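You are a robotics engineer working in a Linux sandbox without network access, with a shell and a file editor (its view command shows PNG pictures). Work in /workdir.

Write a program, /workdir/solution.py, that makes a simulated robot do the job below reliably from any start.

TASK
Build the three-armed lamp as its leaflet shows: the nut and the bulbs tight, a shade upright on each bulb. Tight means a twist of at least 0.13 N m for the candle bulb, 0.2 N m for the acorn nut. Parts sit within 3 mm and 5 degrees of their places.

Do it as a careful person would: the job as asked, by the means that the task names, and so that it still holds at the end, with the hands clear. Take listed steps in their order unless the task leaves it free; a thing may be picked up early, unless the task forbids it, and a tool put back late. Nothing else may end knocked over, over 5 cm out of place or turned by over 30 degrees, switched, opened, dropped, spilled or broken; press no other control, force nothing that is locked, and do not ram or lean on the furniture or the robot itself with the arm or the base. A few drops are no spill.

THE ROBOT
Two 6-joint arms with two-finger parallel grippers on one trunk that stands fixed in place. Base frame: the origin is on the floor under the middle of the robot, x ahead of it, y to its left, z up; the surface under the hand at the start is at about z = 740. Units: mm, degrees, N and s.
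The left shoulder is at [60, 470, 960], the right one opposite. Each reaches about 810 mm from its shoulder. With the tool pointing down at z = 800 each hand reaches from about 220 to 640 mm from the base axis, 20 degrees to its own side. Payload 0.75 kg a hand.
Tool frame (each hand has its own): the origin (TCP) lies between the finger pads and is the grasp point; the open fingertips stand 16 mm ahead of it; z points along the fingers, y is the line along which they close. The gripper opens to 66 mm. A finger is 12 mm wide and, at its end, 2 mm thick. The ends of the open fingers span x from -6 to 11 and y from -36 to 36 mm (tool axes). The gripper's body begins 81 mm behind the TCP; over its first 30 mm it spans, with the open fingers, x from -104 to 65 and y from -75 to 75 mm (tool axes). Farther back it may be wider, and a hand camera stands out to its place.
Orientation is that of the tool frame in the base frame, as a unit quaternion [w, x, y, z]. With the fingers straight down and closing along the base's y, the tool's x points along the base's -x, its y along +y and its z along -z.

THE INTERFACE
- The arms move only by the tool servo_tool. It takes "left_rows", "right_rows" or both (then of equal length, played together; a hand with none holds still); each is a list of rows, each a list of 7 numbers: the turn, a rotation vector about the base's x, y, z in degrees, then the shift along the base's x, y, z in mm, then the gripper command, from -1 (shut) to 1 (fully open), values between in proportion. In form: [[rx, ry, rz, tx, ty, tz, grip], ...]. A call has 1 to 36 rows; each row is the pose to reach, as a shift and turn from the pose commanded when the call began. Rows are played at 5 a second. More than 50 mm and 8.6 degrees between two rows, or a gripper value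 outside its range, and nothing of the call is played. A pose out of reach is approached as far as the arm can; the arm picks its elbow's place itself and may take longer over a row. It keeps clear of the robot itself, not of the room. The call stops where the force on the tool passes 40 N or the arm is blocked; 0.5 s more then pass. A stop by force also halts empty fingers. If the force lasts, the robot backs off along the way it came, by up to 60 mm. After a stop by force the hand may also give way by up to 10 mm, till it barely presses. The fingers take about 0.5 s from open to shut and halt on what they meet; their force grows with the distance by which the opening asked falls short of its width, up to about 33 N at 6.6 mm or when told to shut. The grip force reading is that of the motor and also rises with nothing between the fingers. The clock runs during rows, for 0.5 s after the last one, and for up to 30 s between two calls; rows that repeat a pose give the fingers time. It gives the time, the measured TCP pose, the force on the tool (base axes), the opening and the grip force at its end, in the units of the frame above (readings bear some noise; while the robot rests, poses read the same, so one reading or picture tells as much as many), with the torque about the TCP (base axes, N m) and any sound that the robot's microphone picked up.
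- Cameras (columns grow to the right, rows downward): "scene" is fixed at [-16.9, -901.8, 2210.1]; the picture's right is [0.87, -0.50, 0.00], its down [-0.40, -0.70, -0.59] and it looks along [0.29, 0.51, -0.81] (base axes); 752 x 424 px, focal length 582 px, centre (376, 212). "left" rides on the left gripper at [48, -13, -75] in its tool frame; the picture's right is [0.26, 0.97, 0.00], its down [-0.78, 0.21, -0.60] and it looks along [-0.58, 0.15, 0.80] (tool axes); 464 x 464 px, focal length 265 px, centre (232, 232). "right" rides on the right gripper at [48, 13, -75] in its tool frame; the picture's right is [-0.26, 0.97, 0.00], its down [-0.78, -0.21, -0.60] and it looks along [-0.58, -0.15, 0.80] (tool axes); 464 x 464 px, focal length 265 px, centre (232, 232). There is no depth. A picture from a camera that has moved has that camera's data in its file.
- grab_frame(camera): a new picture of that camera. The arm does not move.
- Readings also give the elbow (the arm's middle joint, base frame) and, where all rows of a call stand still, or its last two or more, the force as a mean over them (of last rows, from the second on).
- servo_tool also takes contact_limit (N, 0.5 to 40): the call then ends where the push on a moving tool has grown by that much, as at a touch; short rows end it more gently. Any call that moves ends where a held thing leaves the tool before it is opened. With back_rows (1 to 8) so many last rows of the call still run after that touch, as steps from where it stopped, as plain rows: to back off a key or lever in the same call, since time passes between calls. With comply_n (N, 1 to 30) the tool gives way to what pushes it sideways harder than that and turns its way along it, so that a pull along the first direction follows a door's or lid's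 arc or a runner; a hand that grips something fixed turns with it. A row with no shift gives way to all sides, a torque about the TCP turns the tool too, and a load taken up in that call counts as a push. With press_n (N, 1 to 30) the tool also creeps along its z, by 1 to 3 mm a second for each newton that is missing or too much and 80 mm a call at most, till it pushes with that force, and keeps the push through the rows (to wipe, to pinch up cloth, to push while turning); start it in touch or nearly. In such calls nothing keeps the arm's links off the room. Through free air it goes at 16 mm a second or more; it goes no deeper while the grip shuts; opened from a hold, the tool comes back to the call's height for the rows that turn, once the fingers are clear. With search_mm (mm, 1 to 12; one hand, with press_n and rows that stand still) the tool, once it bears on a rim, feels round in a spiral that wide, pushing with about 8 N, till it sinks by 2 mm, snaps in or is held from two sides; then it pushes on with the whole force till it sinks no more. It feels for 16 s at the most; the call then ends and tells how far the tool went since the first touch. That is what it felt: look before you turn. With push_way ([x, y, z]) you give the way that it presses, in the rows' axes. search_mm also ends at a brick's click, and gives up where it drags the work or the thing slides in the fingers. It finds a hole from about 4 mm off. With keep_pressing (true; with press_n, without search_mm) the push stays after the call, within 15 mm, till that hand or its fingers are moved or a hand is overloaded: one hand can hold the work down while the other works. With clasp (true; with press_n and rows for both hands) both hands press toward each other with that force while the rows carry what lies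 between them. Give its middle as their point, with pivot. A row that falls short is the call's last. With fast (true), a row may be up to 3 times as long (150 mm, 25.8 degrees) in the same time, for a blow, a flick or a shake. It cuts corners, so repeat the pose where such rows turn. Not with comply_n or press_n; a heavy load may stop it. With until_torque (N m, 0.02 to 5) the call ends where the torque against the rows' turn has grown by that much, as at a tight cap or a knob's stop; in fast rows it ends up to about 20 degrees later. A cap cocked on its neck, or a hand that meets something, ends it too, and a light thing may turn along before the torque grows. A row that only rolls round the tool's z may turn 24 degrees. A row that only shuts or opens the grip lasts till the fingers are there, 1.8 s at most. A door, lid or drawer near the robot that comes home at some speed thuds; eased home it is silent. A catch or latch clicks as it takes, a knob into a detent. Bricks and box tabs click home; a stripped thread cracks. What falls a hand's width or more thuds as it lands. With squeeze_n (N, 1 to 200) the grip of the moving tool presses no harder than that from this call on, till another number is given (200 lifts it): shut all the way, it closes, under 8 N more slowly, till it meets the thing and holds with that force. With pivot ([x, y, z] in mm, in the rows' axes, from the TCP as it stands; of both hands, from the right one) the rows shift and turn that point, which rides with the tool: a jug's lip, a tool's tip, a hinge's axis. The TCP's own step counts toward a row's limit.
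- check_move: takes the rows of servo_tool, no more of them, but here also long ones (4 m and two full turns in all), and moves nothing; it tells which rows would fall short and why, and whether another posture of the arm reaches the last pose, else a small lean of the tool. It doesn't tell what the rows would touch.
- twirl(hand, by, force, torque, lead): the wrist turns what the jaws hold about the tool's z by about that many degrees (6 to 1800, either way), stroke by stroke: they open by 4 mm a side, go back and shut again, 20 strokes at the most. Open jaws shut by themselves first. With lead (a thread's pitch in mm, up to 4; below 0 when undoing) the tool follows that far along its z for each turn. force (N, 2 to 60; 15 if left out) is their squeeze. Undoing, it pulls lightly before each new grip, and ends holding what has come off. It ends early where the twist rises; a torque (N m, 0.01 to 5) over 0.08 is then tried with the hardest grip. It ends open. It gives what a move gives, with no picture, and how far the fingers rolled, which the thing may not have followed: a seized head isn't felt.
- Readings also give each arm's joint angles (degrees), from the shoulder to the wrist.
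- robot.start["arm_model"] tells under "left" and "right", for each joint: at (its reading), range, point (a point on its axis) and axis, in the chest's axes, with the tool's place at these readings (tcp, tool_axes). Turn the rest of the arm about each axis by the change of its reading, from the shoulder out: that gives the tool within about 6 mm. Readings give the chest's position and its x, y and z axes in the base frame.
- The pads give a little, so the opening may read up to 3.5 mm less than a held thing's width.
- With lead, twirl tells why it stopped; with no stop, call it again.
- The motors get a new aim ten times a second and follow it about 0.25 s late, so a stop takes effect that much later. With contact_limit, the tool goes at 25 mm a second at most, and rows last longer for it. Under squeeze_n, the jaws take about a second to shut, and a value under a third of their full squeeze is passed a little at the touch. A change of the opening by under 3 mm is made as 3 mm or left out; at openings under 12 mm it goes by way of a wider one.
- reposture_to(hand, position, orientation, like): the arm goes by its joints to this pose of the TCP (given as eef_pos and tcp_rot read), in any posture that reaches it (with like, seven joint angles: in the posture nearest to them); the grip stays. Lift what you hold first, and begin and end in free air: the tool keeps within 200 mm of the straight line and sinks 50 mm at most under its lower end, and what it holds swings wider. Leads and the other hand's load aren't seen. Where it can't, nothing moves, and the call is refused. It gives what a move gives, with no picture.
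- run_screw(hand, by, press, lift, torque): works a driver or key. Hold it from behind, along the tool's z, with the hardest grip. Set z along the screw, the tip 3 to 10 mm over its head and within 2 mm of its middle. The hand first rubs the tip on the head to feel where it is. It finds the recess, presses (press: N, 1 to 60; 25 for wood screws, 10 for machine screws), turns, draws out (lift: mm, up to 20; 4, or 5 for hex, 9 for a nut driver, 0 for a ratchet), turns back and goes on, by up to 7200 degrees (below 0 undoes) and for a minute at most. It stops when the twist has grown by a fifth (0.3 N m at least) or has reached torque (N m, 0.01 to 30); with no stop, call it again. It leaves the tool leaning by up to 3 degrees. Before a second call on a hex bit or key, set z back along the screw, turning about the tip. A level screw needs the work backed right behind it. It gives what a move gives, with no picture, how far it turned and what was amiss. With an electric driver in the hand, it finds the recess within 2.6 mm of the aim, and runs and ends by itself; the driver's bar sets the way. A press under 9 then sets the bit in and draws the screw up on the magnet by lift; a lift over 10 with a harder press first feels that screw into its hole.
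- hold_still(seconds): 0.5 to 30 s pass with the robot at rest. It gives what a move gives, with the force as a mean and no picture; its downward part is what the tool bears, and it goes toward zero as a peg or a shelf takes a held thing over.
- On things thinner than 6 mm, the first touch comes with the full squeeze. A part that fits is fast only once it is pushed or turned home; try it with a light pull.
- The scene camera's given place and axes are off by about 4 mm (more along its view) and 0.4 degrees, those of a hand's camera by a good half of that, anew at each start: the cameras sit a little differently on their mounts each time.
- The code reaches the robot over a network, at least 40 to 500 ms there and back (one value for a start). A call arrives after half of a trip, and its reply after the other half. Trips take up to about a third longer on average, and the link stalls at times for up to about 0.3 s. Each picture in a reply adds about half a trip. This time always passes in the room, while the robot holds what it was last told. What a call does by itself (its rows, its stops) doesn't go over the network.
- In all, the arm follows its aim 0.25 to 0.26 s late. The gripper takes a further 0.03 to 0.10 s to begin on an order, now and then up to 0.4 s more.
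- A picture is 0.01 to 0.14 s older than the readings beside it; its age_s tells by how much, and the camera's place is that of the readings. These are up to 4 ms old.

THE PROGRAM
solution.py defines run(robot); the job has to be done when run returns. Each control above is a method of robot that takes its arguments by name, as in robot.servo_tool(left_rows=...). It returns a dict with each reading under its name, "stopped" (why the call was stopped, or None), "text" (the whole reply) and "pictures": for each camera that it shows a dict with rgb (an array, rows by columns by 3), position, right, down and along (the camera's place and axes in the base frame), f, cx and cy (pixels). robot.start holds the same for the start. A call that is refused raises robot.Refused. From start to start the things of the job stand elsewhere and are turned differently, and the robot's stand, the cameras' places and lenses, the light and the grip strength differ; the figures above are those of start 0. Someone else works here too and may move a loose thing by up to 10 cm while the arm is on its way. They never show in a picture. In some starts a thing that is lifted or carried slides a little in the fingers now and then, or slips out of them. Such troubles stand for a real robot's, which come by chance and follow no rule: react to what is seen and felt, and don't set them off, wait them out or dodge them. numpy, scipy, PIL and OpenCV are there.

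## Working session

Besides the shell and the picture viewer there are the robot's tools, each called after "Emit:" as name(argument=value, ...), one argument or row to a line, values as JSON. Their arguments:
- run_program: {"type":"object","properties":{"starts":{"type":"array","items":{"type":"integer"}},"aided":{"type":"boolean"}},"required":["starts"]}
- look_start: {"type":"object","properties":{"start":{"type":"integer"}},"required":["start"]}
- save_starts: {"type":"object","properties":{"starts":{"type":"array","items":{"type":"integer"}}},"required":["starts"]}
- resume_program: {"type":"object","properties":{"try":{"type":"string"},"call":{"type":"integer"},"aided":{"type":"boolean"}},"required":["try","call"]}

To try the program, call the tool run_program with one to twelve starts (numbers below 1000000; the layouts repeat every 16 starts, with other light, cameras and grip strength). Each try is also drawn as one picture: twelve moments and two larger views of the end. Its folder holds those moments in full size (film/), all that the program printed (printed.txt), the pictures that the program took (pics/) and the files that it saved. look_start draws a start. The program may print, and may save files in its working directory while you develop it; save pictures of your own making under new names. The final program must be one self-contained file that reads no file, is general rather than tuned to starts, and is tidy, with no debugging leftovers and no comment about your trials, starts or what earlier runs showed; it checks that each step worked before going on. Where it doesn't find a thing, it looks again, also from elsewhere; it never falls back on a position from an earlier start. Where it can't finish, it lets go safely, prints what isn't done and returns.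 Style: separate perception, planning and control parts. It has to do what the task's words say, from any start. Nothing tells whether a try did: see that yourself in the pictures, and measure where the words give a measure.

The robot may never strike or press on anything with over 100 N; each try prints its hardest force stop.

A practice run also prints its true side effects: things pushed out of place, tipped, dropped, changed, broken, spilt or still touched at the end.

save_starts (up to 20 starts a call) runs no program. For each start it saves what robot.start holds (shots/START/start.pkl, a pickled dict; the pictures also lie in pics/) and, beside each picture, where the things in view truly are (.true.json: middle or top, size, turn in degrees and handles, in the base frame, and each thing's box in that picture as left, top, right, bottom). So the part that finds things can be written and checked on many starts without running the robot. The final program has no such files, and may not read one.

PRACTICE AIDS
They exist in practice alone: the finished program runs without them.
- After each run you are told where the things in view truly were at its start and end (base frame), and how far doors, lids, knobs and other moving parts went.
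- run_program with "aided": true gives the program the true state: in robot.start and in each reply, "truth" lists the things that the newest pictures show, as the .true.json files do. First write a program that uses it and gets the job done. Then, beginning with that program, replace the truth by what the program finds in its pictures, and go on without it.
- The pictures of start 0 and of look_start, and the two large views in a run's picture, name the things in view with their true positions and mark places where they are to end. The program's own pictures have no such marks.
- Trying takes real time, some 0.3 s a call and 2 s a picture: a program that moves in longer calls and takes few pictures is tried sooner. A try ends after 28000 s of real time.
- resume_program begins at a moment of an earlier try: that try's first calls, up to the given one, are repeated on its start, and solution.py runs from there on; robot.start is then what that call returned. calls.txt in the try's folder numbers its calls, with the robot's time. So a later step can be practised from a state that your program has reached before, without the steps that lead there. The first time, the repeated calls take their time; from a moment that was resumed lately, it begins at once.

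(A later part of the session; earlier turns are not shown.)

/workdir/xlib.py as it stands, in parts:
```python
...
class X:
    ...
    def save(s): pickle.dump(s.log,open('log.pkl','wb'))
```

```bash
cd /workdir; cat src/t_job.py; cat src/m_control.py
```

```text
# ======================================================================================
# The job
# ======================================================================================

class Job:
    """Works through the leaflet; what comes next always follows from what is on the lamp."""

    def __init__(self, robot):
        self.cell = Cell(robot)
        self.site = None  # where the column is to stand
        self.tight = []  # the parts that have been screwed tight
        self.shifted = []  # the parts that have been carried to another place on the table, once for each time
        self.relayed = []  # the shades that have been moved on from one bulb to another
        self.placings = {}  # for each arm, how well it can mount the next part with each kind of grasp
        self.upset = True  # the hands and the things have to be seen to before going on

    @property
    def column(self):
        return self.cell.column

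    @property
    def loose(self):
        lamp = self.column.family
        return [thing for thing in self.cell.things if thing.shape not in STANDING and thing not in lamp]

    def places_for(self, part, shoulders=SHOULDERS, count=14):
        site = self.column.T if self.site is None else self.site
        return spare_places(part, self.cell.besides(part), self.cell.table, self.column.T, site, shoulders, count)

    def shift_one(self, parts, placings=None):
        """Carry one of these parts to a free place, a handy one if placing scores are given; returns whether it did."""
        cell, plans = self.cell, []
        for part in (part for part in parts if self.shifted.count(part) < 3):
            if placings:
                places = self.places_for(part, [arm.kinematics.shoulder[:2] for arm in placings], 30)
                places = handy_places(part.shape, places, cell.besides(part), placings)
            else:
                places = self.places_for(part)
            plans.append((*plan_shift(cell.arms, part, cell.besides(part), places, cell.tried), part))
        _, arm, grasp, place, part = max(plans, key=lambda plan: plan[0], default=[None] * 5)
        if arm is None:
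            return False
        note("fetch", part.shape.name, part.middle, arm.hand, "scores", np.array([p[0] for p in plans]), "width", grasp.width, "lean", angle_between(axis_z(part.T @ grasp.T), -Z), "shift to", pos(place))
        self.shifted.append(part)
        pick_up(cell, arm, part, grasp)
        put_down(cell, arm, place)
        return True

    def stand_column(self):
        """One move towards having the column in reach, with room round it; returns whether one was needed."""
        cell, column, loose = self.cell, self.column, self.loose
        fixed = cell.besides(column, *loose)
        if self.site is None:
            self.site = choose_site(column, fixed, loose, cell.table)
        if self.site is None:
            raise Mishap("no place was found to build the lamp")
        there = norm(pos(column.T) - pos(self.site)) < 25 and thread_reach(column.T) < FARTHEST_THREAD
        site = column.T if there else self.site
        if self.shift_one([part for part in loose
                           if in_the_way(part, column.T, site) or out_of_reach(cell.arms, part, fixed, site)]):
            return True
        if not there:
            haul(cell, column, site)
        return not there

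    def fit_one(self, step, parts, spare):
        """Put the handiest of these parts at a free seat, or clear what lies on it; returns whether there was a way.

        An arm has to reach `spare` mm higher over the seat than the part needs.
        """
        cell, seats, rise = self.cell, step.free_seats(self.column), step.depth + 22
        goals = np.array([anchor.T @ seat for anchor, seat in seats])
        goals = np.vstack([goals, goals @ SLEEVE.flip]) if step.shape is SLEEVE else goals
        placings = {arm: placing_scores(arm.kinematics, step.shape, goals, cell.besides(*parts), rise + spare)
                    for arm in cell.arms}
        merits = hardest_first(step.shape, parts, placings)
        self.placings = {arm: (scores + merits[:, None]).max(0) for arm, scores in placings.items()}
        plans = [(*plan_pick(cell.arms, part, cell.besides(part), self.placings, cell.tried), part) for part in parts]
        _, arm, grasp, part = max(plans, key=lambda plan: plan[0])
        if arm is None:
            return False
        if self.shift_one([other for other in self.loose if other is not part and burial(part, [other]) > 0.7]):
            return True
        note("fetch", part.shape.name, part.middle, arm.hand, "scores", np.array([p[0] for p in plans]), "width", grasp.width, "lean", angle_between(axis_z(part.T @ grasp.T), -Z), "tilt", angle_between(axis_z(grasp.T), -Z), np.array([p.max() for p in self.placings.values()]))
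        self.relayed += [part] * (part not in self.loose)
        self.dismount(part)
        arm, goal = fetch(cell, arm, part, grasp, goals, merits, rise)
        if axis_z(goal)[2] < 0:
            goal, arm.load.T = goal @ SLEEVE.flip, arm.load.T @ SLEEVE.flip
        anchor, _ = min(seats, key=lambda pair: norm(pos(pair[0].T @ pair[1]) - pos(goal)))
        mount(cell, arm, step, anchor, inverse(anchor.T) @ goal)
        return True

    def dismount(self, part):
        """Count a part as loose again."""
        for anchor in self.cell.things:
            anchor.riders = [rider for rider in anchor.riders if rider is not part]

    def relay(self, step, arm, spare):
        """Move a mounted shade on to a seat that only this arm reaches, from one that the other arm can fill again."""
        cell, other, rise = self.cell, self.cell.other(arm).kinematics, step.depth + 22 + spare
        shades = [part for part in self.column.family if part.shape is step.shape is SHADE and part not in self.relayed
                  and np.isfinite(placing_scores(other, SHADE, part.T[None], cell.besides(part), rise)).any()]
        return bool(shades) and self.fit_one(step, shades, spare)

    def add_part(self, step):
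        """Mount one part of a step, or else make that easier."""
        parts = [part for part in self.loose if part.shape is step.shape]
        if not parts:
            raise Mishap(f"no {step.shape.name} was found")
        spare = 45.0 * (step.shape is SHADE)  # a shade swings a little in the fingers, and cannot be passed on
        if self.fit_one(step, parts, spare):
            return
        able = {arm: scores for arm, scores in self.placings.items() if np.isfinite(scores).any()}
        near = [other for other in self.loose if other not in parts
                and min(other.distance(apply(part.T, part.shape.points), 70).min() for part in parts) < 70]
        if not (len(able) == 1 and self.relay(step, *able, spare) or self.shift_one(parts, able)
                or spare and self.fit_one(step, parts, 0) or self.shift_one(near) or self.shift_one(parts)):
            raise Mishap(f"no grasp was found for the {step.shape.name}")

    def next_move(self):
        """Do the next thing that the lamp lacks; returns whether it lacked any."""
        column = self.column
        if not column.riders and self.stand_column():
            return True
        for step in STEPS:
            for anchor, part in [(anchor, part) for anchor in column.family for part in anchor.riders]:
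                if part.shape is step.shape and step.thread and part not in self.tight:
                    tighten(self.cell, part, step, anchor)
                    self.tight.append(part)
                    return True
            if step.free_seats(column):
                self.add_part(step)
                return True
        return False

    def review(self):
        """Look the finished lamp over: each shade must still sit upright on its bulb."""
        cell = self.cell
        bulbs = [part for part in self.column.family if part.shape is BULB]
        for bulb, shade in [(bulb, shade) for bulb in bulbs for shade in bulb.riders]:
            cell.spots = [shade.middle]
            pictures = look_at(cell, shade.middle, 2)
            if pictures and not inspect(cell, shade, STEPS[-1], bulb, STEPS[-1].seats[0], pictures):
                self.dismount(shade)
                raise Mishap("a shade no longer sits on its bulb")

    def take_bearings(self):
        """Look again; any loose part that is found at a free seat counts as mounted, also one not yet tight."""
        for thing in self.cell.things:
            if thing.shape in (NUT, BULB) and thing not in self.tight:
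                self.dismount(thing)
        look_again(self.cell)
        for step in STEPS:
            for (anchor, seat), part in itertools.product(step.free_seats(self.column), self.loose):
                if part.shape is step.shape and step.is_seated(part.T, anchor.T @ seat, 1.3):
                    anchor.riders.append(part)

    def free_hands(self):
        """After a mishap: back both hands off, and put down what they still hold."""
        cell = self.cell
        for arm in cell.arms:
            if arm.load and arm.load.shape is COLUMN:
                let_go(cell, arm)
            elif arm.load:
                check_hold(cell, arm)
            if not arm.load:
                arm.open_to(opening_for(arm.opening))
            goal = cell.space(arm).retreat(arm.joints)
            if goal is not None:
                arm.slide(goal, 0.25)
        for arm in cell.arms:
            if arm.load:
                self.unload(arm)

    def unload(self, arm):
        """Put an arm's load on the table: as it lay before, or else as low as the hand can hold it."""
        cell, held = self.cell, arm.carried
        leans = [turn_onto(axis_z(arm.tool), way) for way in -heading(np.arange(0, 360, 45), 40)] + [np.eye(3)]
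        ways = [arm.source] + [Thing(held.shape, pose(pos(held.T), lean @ rot(held.T))) for lean in leans]
        for lying in sorted(ways, key=lambda way: resting_height(way) - 12 * (way is arm.source)):
            place = plan_place(arm, inverse(arm.load.T), self.places_for(lying), cell.things, LIFT)
            if place is not None:
                spots = cell.spots
                put_down(cell, arm, place)
                cell.spots += spots
                return
        raise Mishap(f"no place was found to put the {held.shape.name} down")

    def undone(self):
        """What the lamp still lacks, in words."""
        lamp = [part for thing in self.cell.things if thing.shape is COLUMN for part in thing.family]
        wants = []
        for step in STEPS:
            total = sum(group.get(step.shape, 0) for group in STOCK)
            done = sum(part.shape is step.shape and (not step.thread or part in self.tight) for part in lamp)
            if done < total:
                wants.append(f"{total - done} x {step.shape.name}")
        return wants + [f"putting the {arm.load.shape.name} down" for arm in self.cell.arms if arm.load]

    def work(self):
        """Go on until the lamp is whole, or until the mishaps show that it will not be."""
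        in_a_row = 0
        for _ in range(150):
            try:
                if self.upset:
                    self.free_hands()
                    self.take_bearings()
                    self.upset = False
                mark(self)
                if not self.next_move():
                    self.review()
                    break
                in_a_row = 0
            except Exception as mishap:
                print(f"Trying again: {mishap}")
                note("MISHAP", mishap, trace=True)
                self.upset, in_a_row = True, in_a_row + 1
                if in_a_row == 9:
                    break

    def stand_clear(self):
        """End with both hands empty and away from the lamp."""
        parkings = [functools.partial(self.cell.park, arm) for arm in self.cell.arms]
        for move in [self.free_hands] * self.upset + parkings:
            try:
                move()
            except Exception as mishap:
                print(f"While standing clear: {mishap}")


def run(robot):
    job = Job(robot)
    job.work()
    job.stand_clear()
    wants = job.undone()
    print("Not done: " + ", ".join(wants) if wants else "The lamp is built.")


# ======================================================================================
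# Control: one arm
# ======================================================================================

class Mishap(Exception):
    """A step did not go as planned; the job looks again and retries."""


class Arm:
    """Moves one arm. A joint follows its command only once its friction is taken up; `slack` tracks that."""

    STIFFNESS = np.array([1.2, 4.6, 3.9, 1.05, 2.0, 0.5])  # N m per degree

    def __init__(self, robot, hand):
        self.robot, self.hand = robot, hand
        self.kinematics = Kinematics(hand)
        self.camera = Camera(hand, self.kinematics)
        self.joints = self.opening = self.reply = None
        self.load = self.source = None  # what the hand holds, posed in the tool, and as it lay before
        self.held = 0.0  # the opening at which the load was gripped
        self.grip, self.slack = 1.0, np.zeros(6)
        self.read(robot.start)
        self.aim, self.pinned = self.joints, False

    def read(self, reply):
        w, x, y, z = reply[self.hand + "_tcp_rot"]
        told = pose(reply[self.hand + "_eef_pos"], Rotation.from_quat([x, y, z, w]).as_matrix())
        coarse = np.delete(reply[self.hand + "_joint angles"], 2)
        J = self.kinematics.jacobian(coarse, true=False)
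        gap = difference(told, self.kinematics.tool(coarse, true=False))
        self.joints = coarse + np.linalg.solve(J.T @ J + np.eye(6), J.T @ gap)
        self.opening, self.reply = reply[self.hand + "_grip_width"], reply

    @property
    def tool(self):
        return self.kinematics.tool(self.joints)

    @property
    def carried(self):
        return Thing(self.load.shape, self.tool @ self.load.T)

    @property
    def command(self):
        return self.joints + self.slack

    @property
    def body(self):
        return arm_body(self.kinematics, self.joints, self.opening) + ([self.carried] if self.load else [])

    @property
    def friction(self):
        return np.array([0.28, 1.45 * self.lever(self.joints), 0.42, 0.12, 0.08, 0.2])

    def lever(self, joints):
        """How far out from the shoulder the arm's weight hangs, in m."""
        _, wrist, tool = self.kinematics.links(joints)
        return sum(norm((point - self.kinematics.shoulder)[..., :2]) for point in (wrist, pos(tool))) / 2000

    def upheld(self, joints):
        """The aim at which the soft joints sag to these angles."""
        return joints - np.multiply.outer(self.lever(joints), [0, 2.55, 0, 0, 0, 0]) - [0, 0, 0.55, 0, 0, 0]

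    def rows(self, commands, origin):
        """Rows that step the joints' aim as these commands step from the origin."""
        aims = self.aim + self.upheld(np.vstack([origin, commands])) - self.upheld(origin)
        told, self.aim = self.kinematics.tool(aims, true=False), aims[-1]
        return [[*map(float, step), self.grip] for step in difference(told[1:], told[0])]

    def account(self, commands, reply):
        """Take in a reply: the new readings, and how much of the joints' friction is taken up."""
        before, self.slack = self.joints, np.zeros(6)
        self.read(reply)
        if reply["stopped"] or "out of reach" in reply["text"]:
            self.aim, self.pinned = self.joints, False
            return reply["stopped"] or "out of reach"
        friction = self.friction
        if len(commands) > 3:
            for command in commands:
                before = np.clip(before, command - friction, command + friction)
            self.slack = commands[-1] - before
        else:
            moved, lag = self.joints - before, np.clip(commands[-1] - self.joints, -friction, friction)
            self.slack = np.where(np.abs(moved) > 0.13, np.sign(moved) * friction, lag)
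        return None

    def play(self, commands, **options):
        """Send joint commands as rows; returns why the arm stopped early, if it did."""
        line = np.vstack([self.command, *commands])
        for k in range(0, len(commands), 36):
            piece = line[k + 1:k + 37]
            reply = self.robot.servo_tool(**{self.hand + "_rows": self.rows(piece, line[k])}, **options)
            stopped = self.account(piece, reply)
            if stopped:
                return stopped
        return None

    def paced(self, dense, pace):
        """Commands along a line of joint angles, one for each row: easing in and out, and leading by the friction."""
        told = self.kinematics.tool(dense, true=False)
        steps = difference(told[1:], told[:-1])
        cost = np.maximum.reduce([norm(steps[:, :3]) / 7.0, norm(steps[:, 3:]) / 36,
                                  np.abs(np.diff(dense, axis=0)).max(1) / 10])
        along = np.concatenate([[0], np.cumsum(cost / pace + 1e-9)])
        weights = np.concatenate([[0.5], np.ones(int(along[-1])), [0.6, 0.25]])
        marks = np.concatenate([[0], np.cumsum(weights)]) / weights.sum() * along[-1]
        joints = np.stack([np.interp(marks, along, joint) for joint in dense.T], 1)
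        lead, friction, commands = self.slack, self.friction, []
        for before, after in zip(joints, joints[1:]):
            lead = np.clip(lead + 7 * (after - before), -friction, friction)
            commands.append(after + lead)
        return commands

    def follow(self, waypoints, pace=1.0):
        """Go through free air along joint waypoints; returns whether the arm got to their end."""
        self.pin()
        commands = [command for a, b in zip([self.joints, *waypoints], waypoints)
                    for command in self.paced(np.linspace(a, b, 40), pace)]
        stopped = self.play(commands + commands[-1:])
        if stopped and stopped != "out of reach":
            raise Mishap(f"the {self.hand} arm was stopped on its way: {stopped}")
        self.rest(waypoints[-1])
        return travel(self.joints, waypoints[-1]) < 60

    def rest(self, goal):
        """Wait while the arm is still catching up with its goal."""
        for _ in range(4):
            before = self.joints
            if travel(before, goal) < 12:
                return
            self.play([self.command])
            if travel(before, self.joints) < 1.5:
                return

    def slide(self, goal, pace=0.4, **options):
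        """Take the tool straight to a pose; returns why it stopped early, if it did."""
        start = self.tool
        dense = self.kinematics.solve(nudged(start, np.linspace(0, 1, 20)[:, None] * difference(goal, start)))
        if not np.abs(np.diff(dense, axis=0)).max() < 20:
            raise Mishap(f"the {self.hand} arm cannot go straight there")
        commands = self.paced(dense, pace)
        return self.play(commands + commands[-1:], **options)

    def glide(self, goal, pace=0.4):
        """Slide where nothing should be in the way."""
        stopped = self.slide(goal, pace)
        if stopped and stopped != "out of reach":
            raise Mishap(f"the {self.hand} arm was stopped: {stopped}")

    def settle(self, goal, point=np.zeros(3), tolerance=(1.0, 1.0, 1.0), tries=7):
        """Creep up to a pose until a point of the tool is within tolerance: in turn, sideways and in height."""
        target, centre = self.kinematics.solve(goal), pose(point)
        if np.isnan(target).any():
            raise Mishap(f"the {self.hand} arm cannot reach that far")
        for k in range(tries + 1):
            error = difference(goal @ centre, self.tool @ centre)
            miss = np.max(np.array([norm(error[:3]), norm(error[3:5]), abs(error[5])]) / tolerance)
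            if miss < 1 + 0.08 * k or k == tries:
                return miss
            step = target - self.joints
            lead = np.where(np.abs(step) < 0.08, self.slack, np.sign(step) * self.friction)
            self.creep(self.joints + 0.9 * step + self.slack + 0.8 * (lead - self.slack))

    def creep(self, command):
        """Go to a joint command close by, in as few rows as that takes."""
        self.play(np.linspace(self.command, command, int(np.abs(command - self.command).sum() / 4) + 2)[1:])

    def bear_down(self, depth):
        """Aim that far below where the arm stands, so that it is drawn neither up nor aside as its wrist rolls."""
        lower = np.linalg.lstsq(self.kinematics.jacobian(self.joints), np.array([0, 0, 0, 0, 0, -depth]), rcond=0.01)[0]
        self.creep(self.command + self.upheld(self.joints + lower) - self.aim)

    def haul(self, tools, force):
        """Pull what the fingers hold along tool poses, leading the soft joints by what that force bends them."""
        path = self.kinematics.solve(tools)
        leads = [np.degrees(self.kinematics.jacobian(joints)[3:].T @ force) / 1000 / self.STIFFNESS for joints in path]
        commands = [*np.linspace(self.command, path[0] + leads[0], 6)[1:], *(path + leads), *[path[-1] + leads[-1]] * 3]
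        if self.play(commands):
            return
        self.slack = commands[-1] - self.joints
        self.play(np.linspace(self.command, self.joints, 5)[1:])

    def open_to(self, opening):
        self.grip = float(np.clip(opening / 33 - 1, -1, 1))
        if abs(opening - self.opening) > 2:
            self.play([self.command] * 2)

    def shut(self, force):
        self.grip = -1.0
        self.play([self.command] * 6, squeeze_n=force)

    def press(self, force, rows=5, **options):
        """Creep down until the tool pushes with that force."""
        self.play([self.command] * rows, press_n=force, push_way=[0, 0, -1], **options)
        self.aim, self.pinned, self.slack = self.joints, False, np.zeros(6)

    def rise(self, height):
        """Take the tool straight up from where it has pressed; returns whether it came, and eases off if not."""
        self.pin()
        start = self.tool
        self.glide(shifted(start, Z * height), 0.25)
        came = self.pinned = self.tool[2, 3] - start[2, 3] > height / 2
        self.pin()
        return came

    def pin(self):
        """Tell the robot its aim outright, where the arm stands, after a stop or a press has changed it."""
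        if self.pinned:
            return
        self.aim = self.upheld(self.command)
        told = self.kinematics.tool(self.aim, true=False)
        x, y, z, w = Rotation.from_matrix(rot(told)).as_quat().tolist()
        self.read(self.robot.reposture_to(hand=self.hand, position=pos(told).tolist(), orientation=[w, x, y, z],
                                          like=np.insert(self.joints, 2, 0).tolist()))
        self.pinned = True

    @property
    def rolled(self):
        """The wrist's roll, counted the way that threads tighten."""
        return self.joints[5] * self.kinematics.signs[5]

    @property
    def twist(self):
        """The torque that resists a tightening roll, with the wrist's friction in it."""
        return -dot(np.array(self.reply[self.hand + "_torque"]), axis_z(self.tool))

    def roll(self, by, step=22.0, **options):
        """Turn the wrist's last joint alone; returns why it stopped early, if it did."""
        slack, end = self.slack, self.command + np.eye(6)[5] * by * self.kinematics.signs[5]
        stopped = self.play([*np.linspace(self.command, end, int(np.ceil(abs(by) / step)) + 1)[1:], end], **options)
        if not stopped:
            self.slack = np.append(slack[:5], self.slack[5])
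        return stopped

    def picture(self):
        data = self.robot.grab_frame(camera=self.hand)["pictures"][self.hand]
        return Picture(self.camera, data, self.joints, self.opening)
```

```bash
cd /workdir; cat runs/036_start266/printed.txt | tail -40 | cut -c1-300; ls runs/036_start266; ls runs/036_start266/film; ls runs/036_start266/pics | sed -n '/^10[0-6]/p' | grep png
```

```text
Trying again: the column is not where it was
Trying again: no way was found for the left arm
Trying again: the lamp is not where it was
Trying again: a shade no longer sits on its bulb
Trying again: no grasp was found for the shade
Trying again: no grasp was found for the shade
Trying again: no grasp was found for the shade
Trying again: no grasp was found for the shade
Trying again: no grasp was found for the shade
Trying again: no grasp was found for the shade
Trying again: no grasp was found for the shade
Trying again: no grasp was found for the shade
Trying again: no grasp was found for the shade
Not done: 1 x shade
calls.txt
film
film.png
pics
printed.txt
solution.py
00_0s.png
01_61s.png
02_163s.png
03_281s.png
04_451s.png
05_692s.png
06_1062s.png
07_1312s.png
08_1621s.png
09_2000s.png
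10_2458s.png
11_3004s.png
100_left.png
1015_right.png
1019_left.png
102_left.png
1036_left.png
1040_right.png
1042_right.png
1044_right.png
1046_right.png
1052_left.png
105_left.png
1065_left.png
1066_right.png
1068_left.png
1069_right.png
```

```bash
cd /workdir; cat dev/nutfit.py; cat src/i_grasps.py; cat src/d_pictures.py | head -150
```

```text
import sys,glob,os,json
sys.path.insert(0,'/workdir')
from lib import *
import lib
lib.note=lambda *a,**k:None
np.set_printoptions(precision=2,suppress=True,linewidth=200)
d,cx,cy,yaw=sys.argv[1],*map(float,sys.argv[2:5]);pairs=[p.split(',') for p in sys.argv[5:]]
cams={h:Camera(h,Kinematics(h)) for h in HANDS};cal=Calibration(cams)
def pic(n,op=66):
    f=f'/workdir/runs/{d}/pics/{n}';j=json.load(open(f+'.json'));j['rgb']=cv2.imread(f+'.png')[...,::-1].copy()
    return Picture(cams[n.split('_')[1]],j,None,op)
fs=sorted((os.path.basename(f)[:-4] for f in glob.glob(f'/workdir/runs/{d}/pics/*.png')),key=lambda f:int(f.split('_')[0]))
fs=[f for f in fs if not f.startswith('000')]
cal.solve([pic(n) for n in fs[:16]])
lamp=Thing(COLUMN,pose([cx,cy,740],about(Z,yaw+90)))
lamp.riders=[Thing(ARM,lamp.T@s) for s in SOCKETS]+[Thing(COVER,lamp.T@STEPS[1].seats[0])]
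step=STEPS[2];load=None
for a,b in pairs:
    ps=[pic(a,25),pic(b)]
    for p in ps:cal.register(p)
    tool=ps[0].tool;hand=hand_body(tool,25)
    if load is None:
        load=Thing(NUT,inverse(tool)@pose(pos(tool)-Z*12));starts=[inverse(tool)@pose([cx+x,cy+y,873+h]) for h in (10,17) for x in (-4,4) for y in (-4,4)]
        load.T=best_fit(load,starts,ps,[lamp]+hand,(6,4),held=True).T
    fit=fit_pose(load,ps,[lamp]+hand,(6,4),held=True);ps[0].T=shifted(ps[0].T,fit.shift);load.T=fit.T
    nut=Thing(NUT,ps[0].tool@load.T);sc=hand_body(ps[0].tool,25)+[nut]
    for _ in range(2):
        lamp.move_to(levelled(lamp.T));f2=fit_pose(lamp,ps,sc,(0.6,0.6,3,3,3,1),(8,5,3,2,2));lamp.move_to(f2.T)
    seat=lamp.T@step.seats[0]
    print(a,b,'misfit',step.misfit(nut.T,seat),'xy',(pos(nut.T)-pos(seat))[:2],'shares',fit.shares,f2.shares,'shift',fit.shift,'tool',pos(tool),axis_z(tool))
    # each picture tied to the lamp on its own
    qs=[]
    for p in ps:
        f3=fit_pose(lamp,[p],sc,(1,1,1,3,3,3),(6,4,3,2,2));p.T=lamp.T@inverse(f3.T)@p.T
    f4=fit_pose(nut,ps,[lamp]+hand_body(ps[0].tool,25),(6,4));print('     tied',step.misfit(f4.T,seat),(pos(f4.T)-pos(seat))[:2],f4.shares)


# ======================================================================================
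# Planning: grasps, hand-overs and viewpoints
# ======================================================================================

OPEN = 66.0
STAND_OFF = 55.0
LIFT = 45.0
FINGER_MIDDLE = 2.5
SIDE_OVERLAP = 60.0
PASSING = 7.0  # what a hand-over takes off a plan's score
SPINS = pose(R=about(Z, np.arange(0, 360, 15)))
ALOFT = pose(Z * 2000)

Grasp = collections.namedtuple("Grasp", "T width mounts give")


def pinches(place, tilts, depth):
    """Tool poses that close along a place's y, coming from its z side tilted towards its x side."""
    ways = -heading(0, 90 - np.asarray(tilts, float))
    turns = np.concatenate([frame(ways, Y), frame(ways, -Y)])
    return place @ pose(R=turns) @ pose([-FINGER_MIDDLE, 0, -depth])


def opening_for(widths):
    return np.minimum(widths + 15, OPEN)


class Grasps:
    """The kinds of grasp on a part: tool poses in its frame, with widths, merits and whether they serve for mounting.

    For a round part each kind stands for all its spins about the part's axis. The jaws may shut by `give` more than
    a width. A part that has to stay upright is `sided`: it cannot be carried through a whole roll of the wrist, so
    each kind comes twice, once for either side of the roll's range.
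    """

    def __init__(self, shape, *families, spins=SPINS, give=5.5, sided=False):
        self.spins, self.give = spins if shape.round else SPINS[:1], give
        self.poses = np.concatenate([family[0].reshape(-1, 4, 4) for family in families])
        columns = [np.concatenate([np.resize(family[k], family[0].size // 16) for family in families])
                   for k in (1, 2, 3)]
        part = [Thing(shape, ALOFT)]
        fits = hand_clearance(ALOFT @ self.poses, columns[0] + 3, part, 3) > 0
        for back in (0, 15, 30, 45):
            fits &= hand_clearance(ALOFT @ self.poses @ pose(-Z * back), opening_for(columns[0]), part, 3) > 1.5
        kinds = np.repeat(np.nonzero(fits)[0], 1 + sided)
        self.poses, self.widths, self.merits, self.mounts = (column[kinds] for column in (self.poses, *columns))
        self.sides = np.resize([1, -1], len(kinds)) * sided

    def scores(self, space, parts, rise, kinds=slice(None)):
        """Scores for each of the part's poses, each spin and each kind."""
        tools = parts[..., None, None, :, :] @ self.spins[:, None] @ self.poses[kinds]
        scores = reach_scores(space, tools, self.widths[kinds], rise)
        return np.where(space.kinematics.solve(tools)[..., 5] * self.sides[kinds] < -SIDE_OVERLAP, -np.inf, scores)

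    def one(self, spin, kind):
        return Grasp(self.spins[spin] @ self.poses[kind], self.widths[kind], self.mounts[kind], self.give)


@functools.cache
def grasps_of(shape):
    """The grasps on a shape, laid out round the places where the fingers can pinch it."""
    def across(height, width, depths):
        return [(pinches(pose(Z * height), range(0, 181, 15), depth), width, (depths[0] - depth) / 4, True)
                for depth in depths]

    if shape is COLUMN:
        return Grasps(shape, (SOCKETS[:, None] @ pinches(pose([2, 0, -11]), range(-30, 76, 15), 8), 18.1, 0.0, False),
                      (SPINS[:, None] @ pinches(pose(Z * 108), range(0, 76, 15), 8), 7.8, -4.0, False))
    if shape is ARM:
        block_, bow = pose([4.5, 0, 7.5]), pose([66, 0, -26.6], about(Y, 90))
        return Grasps(shape, (pinches(block_, range(-30, 31, 15), 10.5), 13.1, 2.0, True),
                      *((HOLDER @ SPINS[:, None] @ pinches(pose(Z * 29), range(0, 136, 15), depth), 20.7, merit, False)
                        for depth, merit in ((5, 0.0), (9, -1.0))),
                      (bow @ SPINS[:, None] @ pinches(pose(), range(60, 121, 15), 11), 8.5, -4.0, False))
    if shape is SHADE:
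        walls = {tilt: pose([25.4 - abs(tilt) / 50, tilt / 9, 73.6], about(Y, abs(tilt) / 10 - 17.5) @ about(Z, -90))
                 for tilt in range(-45, 46, 15)}
        return Grasps(shape, *((pinches(wall, [tilt], 4 + abs(tilt) / 11), 6.5, -(tilt / 30) ** 2, True)
                               for tilt, wall in walls.items()),
                      spins=SPINS[[3, 4, 5, 11, 12, 13, 19, 20, 21]], sided=True)
    return Grasps(shape, *{
        COVER: across(5.5, 51.6, (12.5,)) + across(7, 51.6, (12.5,)),
        NUT: across(12, 24.5, (6, 9)),
        SLEEVE: across(23.9, 28, (7, 10)),
        BULB: across(43, 35.3, (2, 6, 9))}[shape])


# Where a lying part is gripped: the height, the width there, and how much wider it is at 30 degrees askew.
GIRTHS = {NUT: (13, 24.5, 6), SLEEVE: (23.9, 28, 11), BULB: (43, 35.3, 5)}


def odd_grasps(thing, space):
    """Fingertip grasps, only good for shifting, on a round part that is far off or hemmed in: askew or lengthwise."""
    (height, width, more), length = GIRTHS[thing.shape], 2 * thing.shape.middle[2]
    random, count = np.random.default_rng(4), 60000
    ways = heading(random.uniform(0, 360, count), np.degrees(np.arcsin(random.uniform(-1, -0.3, count))))
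    turns = rot(thing.T).T @ frame(ways, np.cross(Z, ways)) @ about(Z, random.uniform(0, 360, count))
    skews = np.abs(90 - angle_between(turns[..., 1], Z))
    along = (skews > 80) & (length < 55)
    heights = np.where(along, length / 2, height + random.uniform(-3, 3, count))
    poses = pose(np.outer(heights, Z), turns) @ pose([-FINGER_MIDDLE, 0, -11.5])
    widths = np.where(along, length + 1, width + more * skews / 30)
    merits = -4 - np.where(along, 90 - skews, skews) / 10
    tools = thing.T @ poses
    joints = space.kinematics.solve(tools)
    usable = (along | (skews < 32)) & (np.abs(tools[:, 2, 1]) < 0.5) & (space.kinematics.room(joints) > 1)
    rows = np.nonzero(usable)[0][:6000]
    rows = np.append(rows[space.clearance(joints[rows], 2, opening_for(widths[rows])) > 0.5][:1000], 0)
    return Grasps(thing.shape, (poses[rows], widths[rows], merits[rows], False), spins=SPINS[:1], give=14)


def comfort(kinematics, tools):
    """A score for tool poses: far from the joints' ends, the wrist not turned over, and not leaning much."""
    joints, lean = kinematics.solve(tools), angle_between(axis_z(tools), -Z)
    return np.minimum(kinematics.room(joints), 12) / 3 - (lean / 45) ** 2 - 3 * ramp(np.abs(joints[..., 3]), 70, 150)


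def stand_off(tools):
    """Where the hand waits before it goes in to these poses, and after it has let go."""
    return shifted(tools @ pose(-Z * STAND_OFF), Z * 15)


def reach_scores(space, tools, widths, rise):
    """Scores of tool poses that are entered or left with open fingers, and with shut ones from `rise` above."""
    flat, widths = tools.reshape(-1, 4, 4), np.broadcast_to(widths, tools.shape[:-2]).ravel()
    scores = np.full(len(flat), -np.inf)
    rows = np.nonzero((space.kinematics.room(space.kinematics.solve(flat)) > 1) & (axis_z(flat)[:, 2] < 0.3))[0]
    gaps = space.line_clearance(flat[rows], -axis_z(flat[rows]) * STAND_OFF, 4, opening=opening_for(widths[rows]))
    rows, gaps = rows[gaps > 0.5], gaps[gaps > 0.5]
    gaps = np.minimum(gaps, space.clearance(space.kinematics.solve(stand_off(flat[rows])), 14, OPEN) - 6)
    gaps = np.minimum(gaps, space.line_clearance(flat[rows], Z * rise, 3, opening=widths[rows]))
    ease = 3 * np.log(np.maximum(gaps, 0.5) / 8) + comfort(space.kinematics, flat[rows])
    scores[rows] = np.where(gaps > 0.5, ease, -np.inf)
    return scores.reshape(tools.shape[:-2])


def placing_scores(kinematics, shape, goals, things, rise):
    """For each goal and kind of grasp on a part, the score of the best way to mount the part there."""
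    grasps = grasps_of(shape)
    scores = np.full((len(goals), len(grasps.poses)), -np.inf)
    scores[:, grasps.mounts] = grasps.scores(Space(kinematics, things, OPEN), goals, rise, grasps.mounts).max(1)
    return scores


def hardest_first(shape, parts, placings):
    """Merits for the goals: the most for the one hardest for the arm that is likely to mount the later parts."""
    middle = np.mean([part.middle for part in parts], 0)
    arms = sorted(placings, key=lambda arm: norm(arm.kinematics.shoulder - middle))
    ease = np.maximum(placings[arms[shape is ARM]].max(1), -3)
    return 1.5 * (ease.min() - ease)


def burial(thing, things):
    """From 0 to 1, how surely a part would take one of the things with it as it is lifted."""
    lifted = shifted(thing.T, np.outer([10, 20, 30, LIFT], Z))
    return ramp(load_probe(thing.shape).clearance(lifted, things, 2).min(), 0, -3)


def lift_for(thing, things):
    """How far a part has to rise to come clear of what it lies in or sits on."""
    heights = np.array([LIFT, 65, 90])
    return heights[load_probe(thing.shape).clearance(shifted(thing.T, np.outer(heights, Z)), things, 6).argmax()]


def picking_scores(kinematics, thing, grasps, things, tried):
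    """Scores for each spin and kind of grasp on a part where it lies; tool poses tried before count less."""
    scores = grasps.scores(Space(kinematics, things, OPEN), thing.T, lift_for(thing, things)) + grasps.merits
    for tool in tried:
        steps = difference(thing.T @ grasps.spins[:, None] @ grasps.poses, tool)
        scores -= 3 * ramp(norm(steps[..., :3]) + norm(steps[..., 3:]), 50, 10)
    return scores - 8 * burial(thing, things)


def passing_scores(shape, holding, width, wanted):
    """Scores for each spin and kind of the wanted grasps on a part, while another hand holds it and then lets go."""
    grasps, giver = grasps_of(shape), ALOFT @ holding
    spins, kinds = np.nonzero(np.isfinite(np.tile(wanted, (len(grasps.spins), 1))))
    tools, gaps = ALOFT @ grasps.spins[spins] @ grasps.poses[kinds], np.full(len(kinds), 12.0)
    for back, opens in itertools.product((0, 25, STAND_OFF), ("taker", "giver")):
        rows, moved = gaps > 2, pose(-Z * back)
        if opens == "taker":
            gap = hand_clearance(tools[rows] @ moved, opening_for(grasps.widths[kinds[rows]]),
                                 hand_body(giver, width), 12)
        else:
            gap = hand_clearance(tools[rows], grasps.widths[kinds[rows]],
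                                 hand_body(giver @ moved, opening_for(width)), 12)
        gaps[rows] = np.minimum(gaps[rows], gap)
    scores = np.full((len(grasps.spins), len(wanted)), -np.inf)
    scores[spins, kinds] = np.where(gaps > 2, wanted[kinds] + 3 * np.log(np.maximum(gaps, 2) / 12), -np.inf)
    return scores


def taking_scores(shape, own, givers):
    """How welcome each kind of grasp is to a hand that takes a part over: to mount it, or else to pass it back.

    `own` and `givers` are the two hands' placing scores.
    """
    grasps = grasps_of(shape)
    if np.isfinite(own).any() or np.isinf(givers).all() or shape.round:
        return own + grasps.merits
    relays = np.where(grasps.mounts, -np.inf, grasps.merits) - PASSING
    return np.max([passing_scores(shape, grasps.poses[k], grasps.widths[k], relays + givers[k] + grasps.merits[k])[0]
                   for k in np.nonzero(np.isfinite(givers))[0]], 0)


def plan_pick(arms, thing, things, placings, tried):
    """Score, arm and grasp for picking a part up so that this arm can mount it, or else can pass it on."""
    grasps, best = grasps_of(thing.shape), (-np.inf, None, None)
    scores = {arm: picking_scores(arm.kinematics, thing, grasps, things, tried) for arm in arms}
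    for arm in arms:
        totals = scores[arm] + placings[arm]
        if totals.max() > best[0]:
            best = totals.max(), arm, grasps.one(*np.unravel_index(totals.argmax(), totals.shape))
    for arm, other in (arms, arms[::-1]) if thing.shape is not SHADE else ():
        wanted = taking_scores(thing.shape, placings[other], placings[arm]) - PASSING
        for kind in np.argsort(-scores[arm].max(0))[:12 if thing.shape.round else 60]:
            if scores[arm][:, kind].max() + wanted.max() <= best[0]:
                break
            grasp = grasps.one(scores[arm][:, kind].argmax(), kind)
            total = scores[arm][:, kind].max() + passing_scores(thing.shape, grasp.T, grasp.width, wanted).max()
            if total > best[0]:
                best = total, arm, grasp
    return best


def plan_shift(arms, thing, things, places, tried):
    """Score, arm, grasp and place for carrying a part to one of these places, of which the first are best."""
    best = -np.inf, None, None, None
    for odd, arm in itertools.product((False, True), arms) if len(places) else ():
        if odd and (best[0] > -4 or thing.shape not in GIRTHS):
            break
        grasps = odd_grasps(thing, Space(arm.kinematics, things, OPEN)) if odd else grasps_of(thing.shape)
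        scores = picking_scores(arm.kinematics, thing, grasps, things, tried)
        for spin, kind in zip(*np.unravel_index(np.argsort(-scores, axis=None)[:25], scores.shape)):
            if scores[spin, kind] + 4 <= best[0]:
                break
            grasp = grasps.one(spin, kind)
            totals = reach_scores(Space(arm.kinematics, things, OPEN), places @ grasp.T, grasp.width, LIFT)
            totals += scores[spin, kind] - np.linspace(0, 3, len(places))
            if totals.max() > best[0]:
                best = totals.max(), arm, grasp, places[totals.argmax()]
    return best


def handy_places(shape, places, things, placings):
    """The places from which an arm could take a part straight to its seat, by the placing scores; best first."""
    grasps, scores = grasps_of(shape), np.full(len(places), -np.inf)
    for arm, placing in placings.items():
        kinds = np.argsort(-placing)[:min(16, np.isfinite(placing).sum())]
        totals = grasps.scores(Space(arm.kinematics, things, OPEN), places, LIFT, kinds) + placing[kinds]
        scores = np.maximum(scores, totals.max((1, 2), initial=-np.inf))
    return places[np.argsort(-scores)[:np.isfinite(scores).sum()]]


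def plan_place(arm, holding, goals, things, rise, merits=0.0):
    """The best goal, spun as need be, at which the arm can put a load that it holds at that tool pose; or None."""
    goals = goals[:, None] @ (SPINS if arm.load.shape.round else SPINS[:1])
    tools = goals @ holding
    scores = reach_scores(Space(arm.kinematics, things, OPEN), tools, arm.opening, rise) + np.reshape(merits, (-1, 1))
    joints = np.nan_to_num(arm.kinematics.solve(tools))
    scores -= travel(joints, arm.joints) / 600
    if arm.load.shape in MOST_LEAN:
        scores -= 20 * ramp(np.abs(joints[..., 5] - arm.joints[5]), 150, 260)
    return goals.reshape(-1, 4, 4)[scores.argmax()] if np.isfinite(scores).any() else None


WOUND_BACK = -160.0


def plan_thread_grip(arms, point, things):
    """The arm that can best turn something about the plumb line through a point: with its tool pose and stand-off."""
    best = -np.inf, None
    for arm in arms:
        kinematics = arm.kinematics
        tool = pose(point, frame(-Z, Y))
        tool = tool @ pose(R=about(Z, WOUND_BACK - np.nan_to_num(kinematics.solve(tool)[5]) * kinematics.signs[5]))
        joints = kinematics.solve(np.array([tool, kinematics.backed(tool, STAND_OFF + 10)]))
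        room = kinematics.room(joints)
        if room[0] > best[0] and room[0] > 0 and Space(kinematics, things, OPEN).clearance(joints)[1] > 6:
            best = room[0], (arm, tool, joints[1])
    return best[1]


def viewpoints(camera, space, start, points, screens, others, distance, lowest):
    """Joint angles from which the camera sees some points well past the screens, best first.

    `others` are places that they have been seen from; a view from another side is worth more.
    """
    random, target, count = np.random.default_rng(2), points.mean(0), 2500
    sights = -heading(random.uniform(0, 360, count), random.uniform(lowest, 75, count))
    eyes = target - sights * distance * random.uniform(0.9, 1.8, (count, 1))
    aims = frame(sights, random.normal(size=(count, 3)) * 0.7 - Z)
    aims = aims @ turn(random.uniform([-20, -12, 0], [0, 12, 0], (count, 3)))
    joints = camera.kinematics.solve(pose(eyes, aims) @ inverse(camera.mount))
    cramped = ramp(camera.kinematics.room(joints), 10, 3)
    costs = travel(joints, start) / 400 + 4 * norm(eyes - target) / distance + cramped
    for other in others:
        costs += 4 * np.abs(dot(sights, unit(target - other))) ** 3
    rows = np.nonzero(camera.kinematics.room(joints) > 3)[0]
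    rows = rows[np.argsort(costs[rows])]
    rows = rows[space.clearance(joints[rows]) > space.MARGIN - 1][:70]
    costs = costs[rows] + [9 * hidden(points, eye, screens).mean() for eye in eyes[rows]]
    return joints[rows[np.argsort(costs)]]


def hand_overs(giver, taker, things, table, wanted):
    """Ways to pass the giver's load on, best first: the giver's joints and the taker's grasp.

    `wanted` scores the kinds of grasp for the taker.
    """
    load, grasps = giver.load, grasps_of(giver.load.shape)
    merits = passing_scores(load.shape, inverse(load.T), giver.opening, wanted)
    spins, kinds = np.unravel_index(np.argsort(-merits, axis=None)[:min(24, np.isfinite(merits).sum())], merits.shape)

    random = np.random.default_rng(3)
    middles = random.uniform([280, -200, 850], [540, 200, 1080], (9000, 3))
    poses = pose(middles, Rotation.random(len(middles), random_state=random).as_matrix()) @ pose(-load.shape.middle)
    joints = giver.kinematics.solve(poses @ inverse(load.T))
    scores = np.minimum(giver.kinematics.room(joints), 20) / 5 - middles[:, 2] / 80 - travel(joints, giver.joints) / 500
    scores -= 3 * ramp(table.distance(middles), -70, 0) + 3 * ramp(np.abs(joints[:, 3]), 70, 150)
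    usable = giver.kinematics.room(joints) > 6
    usable[usable] = Space(giver.kinematics, things, giver.opening, load).clearance(joints[usable], 30) > 28
    poses, joints, scores = poses[usable], joints[usable], scores[usable]

    tools = poses[:, None] @ grasps.spins[spins] @ grasps.poses[kinds]
    near, far = (taker.kinematics.solve(tools @ pose(-Z * back)) for back in (0, STAND_OFF))
    room = np.minimum(taker.kinematics.room(near), taker.kinematics.room(far))
    totals = scores[:, None] + merits[spins, kinds] + np.minimum(room, 20) / 5 - 3 * ramp(np.abs(near[..., 3]), 70, 150)
    totals[~((room > 6) & (np.abs(near - far).max(-1) < 40))] = -np.inf
    ranking = np.argsort(-totals, axis=None)[:min(300, np.isfinite(totals).sum())]
    for i, j in zip(*np.unravel_index(ranking, totals.shape)):
        ends, grasp = np.array([near[i, j], far[i, j]]), grasps.one(spins[j], kinds[j])
        retreat = giver.kinematics.solve(giver.kinematics.tool(joints[i]) @ pose(-Z * STAND_OFF))
        body = arm_body(giver.kinematics, joints[i], giver.opening)
        if (Space(taker.kinematics, things, OPEN).clearance(ends).min() > 20
                and Space(taker.kinematics, body, opening_for(grasp.width)).clearance(ends).min() > 2
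                and Space(giver.kinematics, things, OPEN).clearance(retreat[None])[0] > 15
                and np.abs(retreat - joints[i]).max() < 40):
            yield joints[i], grasp


# ======================================================================================
# Perception: pictures, and where they were taken from
# ======================================================================================

def blur(image, sigma):
    return cv2.GaussianBlur(image, (0, 0), sigma)


def sample(image, uv):
    uv = uv.astype(np.float32)
    flat = uv.reshape(-1, uv.shape[-2], 2)
    values = cv2.remap(image, flat[..., 0], flat[..., 1], cv2.INTER_LINEAR, borderMode=cv2.BORDER_REPLICATE)
    return values.reshape(uv.shape[:-1] + image.shape[2:])


def flattened(image, H, shape):
    return cv2.warpPerspective(image, H, shape[::-1], flags=cv2.INTER_LINEAR | cv2.WARP_INVERSE_MAP)


def ramp(values, zero, one):
    return np.clip((values - zero) / (one - zero), 0, 1)


def log_colour(rgb, sigma):
    """Log blue and red against green, and log green."""
    logs = np.log(blur(rgb.astype(np.float32), sigma) + 4)
    return logs[..., 2] - logs[..., 1], logs[..., 0] - logs[..., 1], logs[..., 1]


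class Camera:
    """A hand camera: its seat on the tool, and the table's colour as it sees it."""

    def __init__(self, hand, kinematics):
        side = 1 if hand == "left" else -1
        axes = frame([-0.5755, 0.1542 * side, 0.8032], [-0.7758, 0.2079 * side, -0.5958])
        self.hand, self.kinematics = hand, kinematics
        self.nominal = pose([47.6, -12.7 * side, -75.3], axes)
        self.mount = self.nominal.copy()
        self.colours = []

    def place(self, joints):
        return self.kinematics.tool(joints) @ self.mount

    def table_colour(self, rgb):
        blue, red, light = log_colour(rgb[::3, ::3], 0.7)
        table = (blue > 0.1) & (blue > red) & (light > 3.9)
        if table.mean() > 0.15 or table.any() and not self.colours:
            self.colours.append([np.median(channel[table]) for channel in (blue, red, light)])
        return np.median(self.colours, 0)


class Picture:
    """A hand camera's picture with its pose, its colour classes and what the own fingers hide."""

    def __init__(self, camera, data, joints, opening):
        self.camera, self.rgb, self.opening = camera, data["rgb"], opening
        self.focal, self.centre = data["f"], np.array([data["cx"], data["cy"]]) - 0.5
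        self.size = np.array(self.rgb.shape[1::-1])
        told = pose(data["position"], frame(data["along"], data["down"]))
        self.joints = camera.kinematics.solve(told @ inverse(camera.nominal), true=False)
        if np.isnan(self.joints).any():
            self.joints = joints
        self.T = camera.place(self.joints)
        self.colour = blur(self.rgb.astype(np.float32), 0.6)
        self.classes = self._classify(camera.table_colour(self.rgb))
        self.fingers = self._finger_mask()

    @property
    def tool(self):
        return self.T @ inverse(self.camera.mount)

    def _classify(self, table):
        """For each material a layer that tells, from 0 to 255, how well each pixel's colour suits it."""
        blue, red, light = (channel - level for channel, level in zip(log_colour(self.rgb, 0.8), table))
        warm = red + blue / 3
        pale = ramp(blue, -0.09, -0.15) * ramp(blue, -0.68, -0.52) * ramp(red, 0.26, 0.16)
        layers = {BRASS: ramp(blue, -0.52, -0.72) * ramp(red, 0.7, 0.5) * ramp(light, -1.6, -1.1),
                  DARK: pale * ramp(light - blue, -0.05, -0.4),
                  WHITE: (pale * ramp(light + blue, -1.3, -0.7) * ramp(light - 2 * blue, 0.0, 0.25)
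                          * ramp(warm, -0.055, -0.09)),
                  RED: ramp(red, 0.25, 0.45) * ramp(blue, -0.55, -0.35),
                  WOOD: pale * ramp(blue, -0.26, -0.34) * ramp(warm, -0.11, -0.08),
                  CLOTH: ramp(blue, -0.17, -0.10) * ramp(red, 0.16, 0.08) * ramp(light, -1.4, -1.0),
                  TRIM: (ramp(blue, -0.28, -0.42) * ramp(blue, -0.95, -0.78)
                         * ramp(red, 0.04, 0.12) * ramp(red, 0.52, 0.36))}
        return np.array([layers[material] * 255 for material in COLOURS], np.uint8)

    def _finger_mask(self):
        mask = np.zeros(self.rgb.shape[:2], np.uint8)
        for finger in fingers(pose(), self.opening):
            local = apply(inverse(self.camera.mount) @ finger.T, finger.shape.pieces[0].hull.points)
            uv = local[:, :2] / np.maximum(local[:, 2:], 4) * self.focal + self.centre
            cv2.fillConvexPoly(mask, cv2.convexHull(np.round(uv).astype(np.int32)), 1)
        return cv2.dilate(mask, np.ones((9, 9), np.uint8)) > 0

    def project(self, points):
        """Pixels and depths."""
        local = (points - pos(self.T)) @ rot(self.T)
        return local[..., :2] / np.maximum(local[..., 2:], 1) * self.focal + self.centre, local[..., 2]

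    def sees(self, points, margin=3):
        """Pixels of the points, and whether they are in the picture and clear of the fingers."""
        uv, depth = self.project(points)
        inside = (depth > 15) & (uv > margin).all(-1) & (uv < self.size - 1 - margin).all(-1)
        pixels = np.clip(uv + 0.5, 0, self.size - 1).astype(np.intp)
        return pixels, inside & ~self.fingers[pixels[..., 1], pixels[..., 0]]

    def cover(self, things):
        """For each material, the pixels on which the things have it, hidden or not."""
        layers = np.zeros(self.classes.shape, np.uint8)
        for thing in things:
            uv, depth = self.project(apply(thing.T, thing.shape.points))
            radii = (0.7 * thing.shape.gap * self.focal / np.maximum(depth, 30) + 1.5).astype(int)
            near = (depth > 30) & (np.abs(uv - self.centre).max(1) < self.centre[0] + radii)
            dots = zip(uv[near].round().astype(int).tolist(), radii[near].tolist(), thing.shape.materials[near])
            for (u, v), radius, material in dots:
                cv2.circle(layers[material], (u, v), radius, 1, -1)
        return layers

    def plan_view(self, corner, cell, shape):
        """The map from the cells of a level grid (rows along x) to pixels, and the cells' depths."""
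        lens = np.array([[self.focal, 0, self.centre[0]], [0, self.focal, self.centre[1]], [0, 0, 1]])
        H = lens @ rot(self.T).T @ np.column_stack([Y * cell, X * cell, corner - pos(self.T)])
        return H, (H[2, 0] * np.arange(shape[1]) + H[2, 1] * np.arange(shape[0])[:, None] + H[2, 2]).astype(np.float32)

    def rays(self, uv):
        return np.concatenate([(uv - self.centre) / self.focal, np.ones(uv.shape[:-1] + (1,))], -1) @ rot(self.T).T

    def on_level(self, uv, height=TABLE_Z):
        rays = self.rays(uv)
        return pos(self.T) + rays * ((height - self.T[2, 3]) / rays[..., 2:])


class Grain:
    """The table's colour grain seen from straight above; it ties pictures to each other."""

    CORNER = np.array([150.0, -780.0])
    EXTENT = np.array([870.0, 1560.0])

    def __init__(self, cell, values, weights):
        self.cell, self.values, self.weights = cell, values, weights

    @classmethod
    def of(cls, picture, cell):
        shape = tuple((cls.EXTENT / cell).astype(int))
        H, depth = picture.plan_view(np.append(cls.CORNER, TABLE_Z), cell, shape)
        table = (picture.classes[CLOTH] > 127) & (picture.colour[..., 2] < 250) & (picture.colour[..., 1] > 35)
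        table = cv2.erode(cv2.morphologyEx(table.astype(np.uint8), cv2.MORPH_CLOSE, np.ones((3, 3))), np.ones((9, 9)))
```

```bash
cd /workdir; python - <<'E'
from PIL import Image
import glob
d='runs/036_start266/pics/'
fs=sorted(glob.glob(d+'*.png'),key=lambda f:int(f.split('/')[-1].split('_')[0]))
names=[f.split('/')[-1] for f in fs]
i=names.index('1019_left.png')
sel=fs[i-5:i+7]
print([s.split('/')[-1] for s in sel])
W=Image.new('RGB',(464*4,464*3))
for k,f in enumerate(sel):
    W.paste(Image.open(f).convert('RGB').resize((464,464)),((k%4)*464,(k//4)*464))
W.save('/tmp/seq.png')
E
```

```text
['992_right.png', '996_left.png', '997_right.png', '999_right.png', '1015_right.png', '1019_left.png', '1036_left.png', '1040_right.png', '1042_right.png', '1044_right.png', '1046_right.png', '1052_left.png']
```

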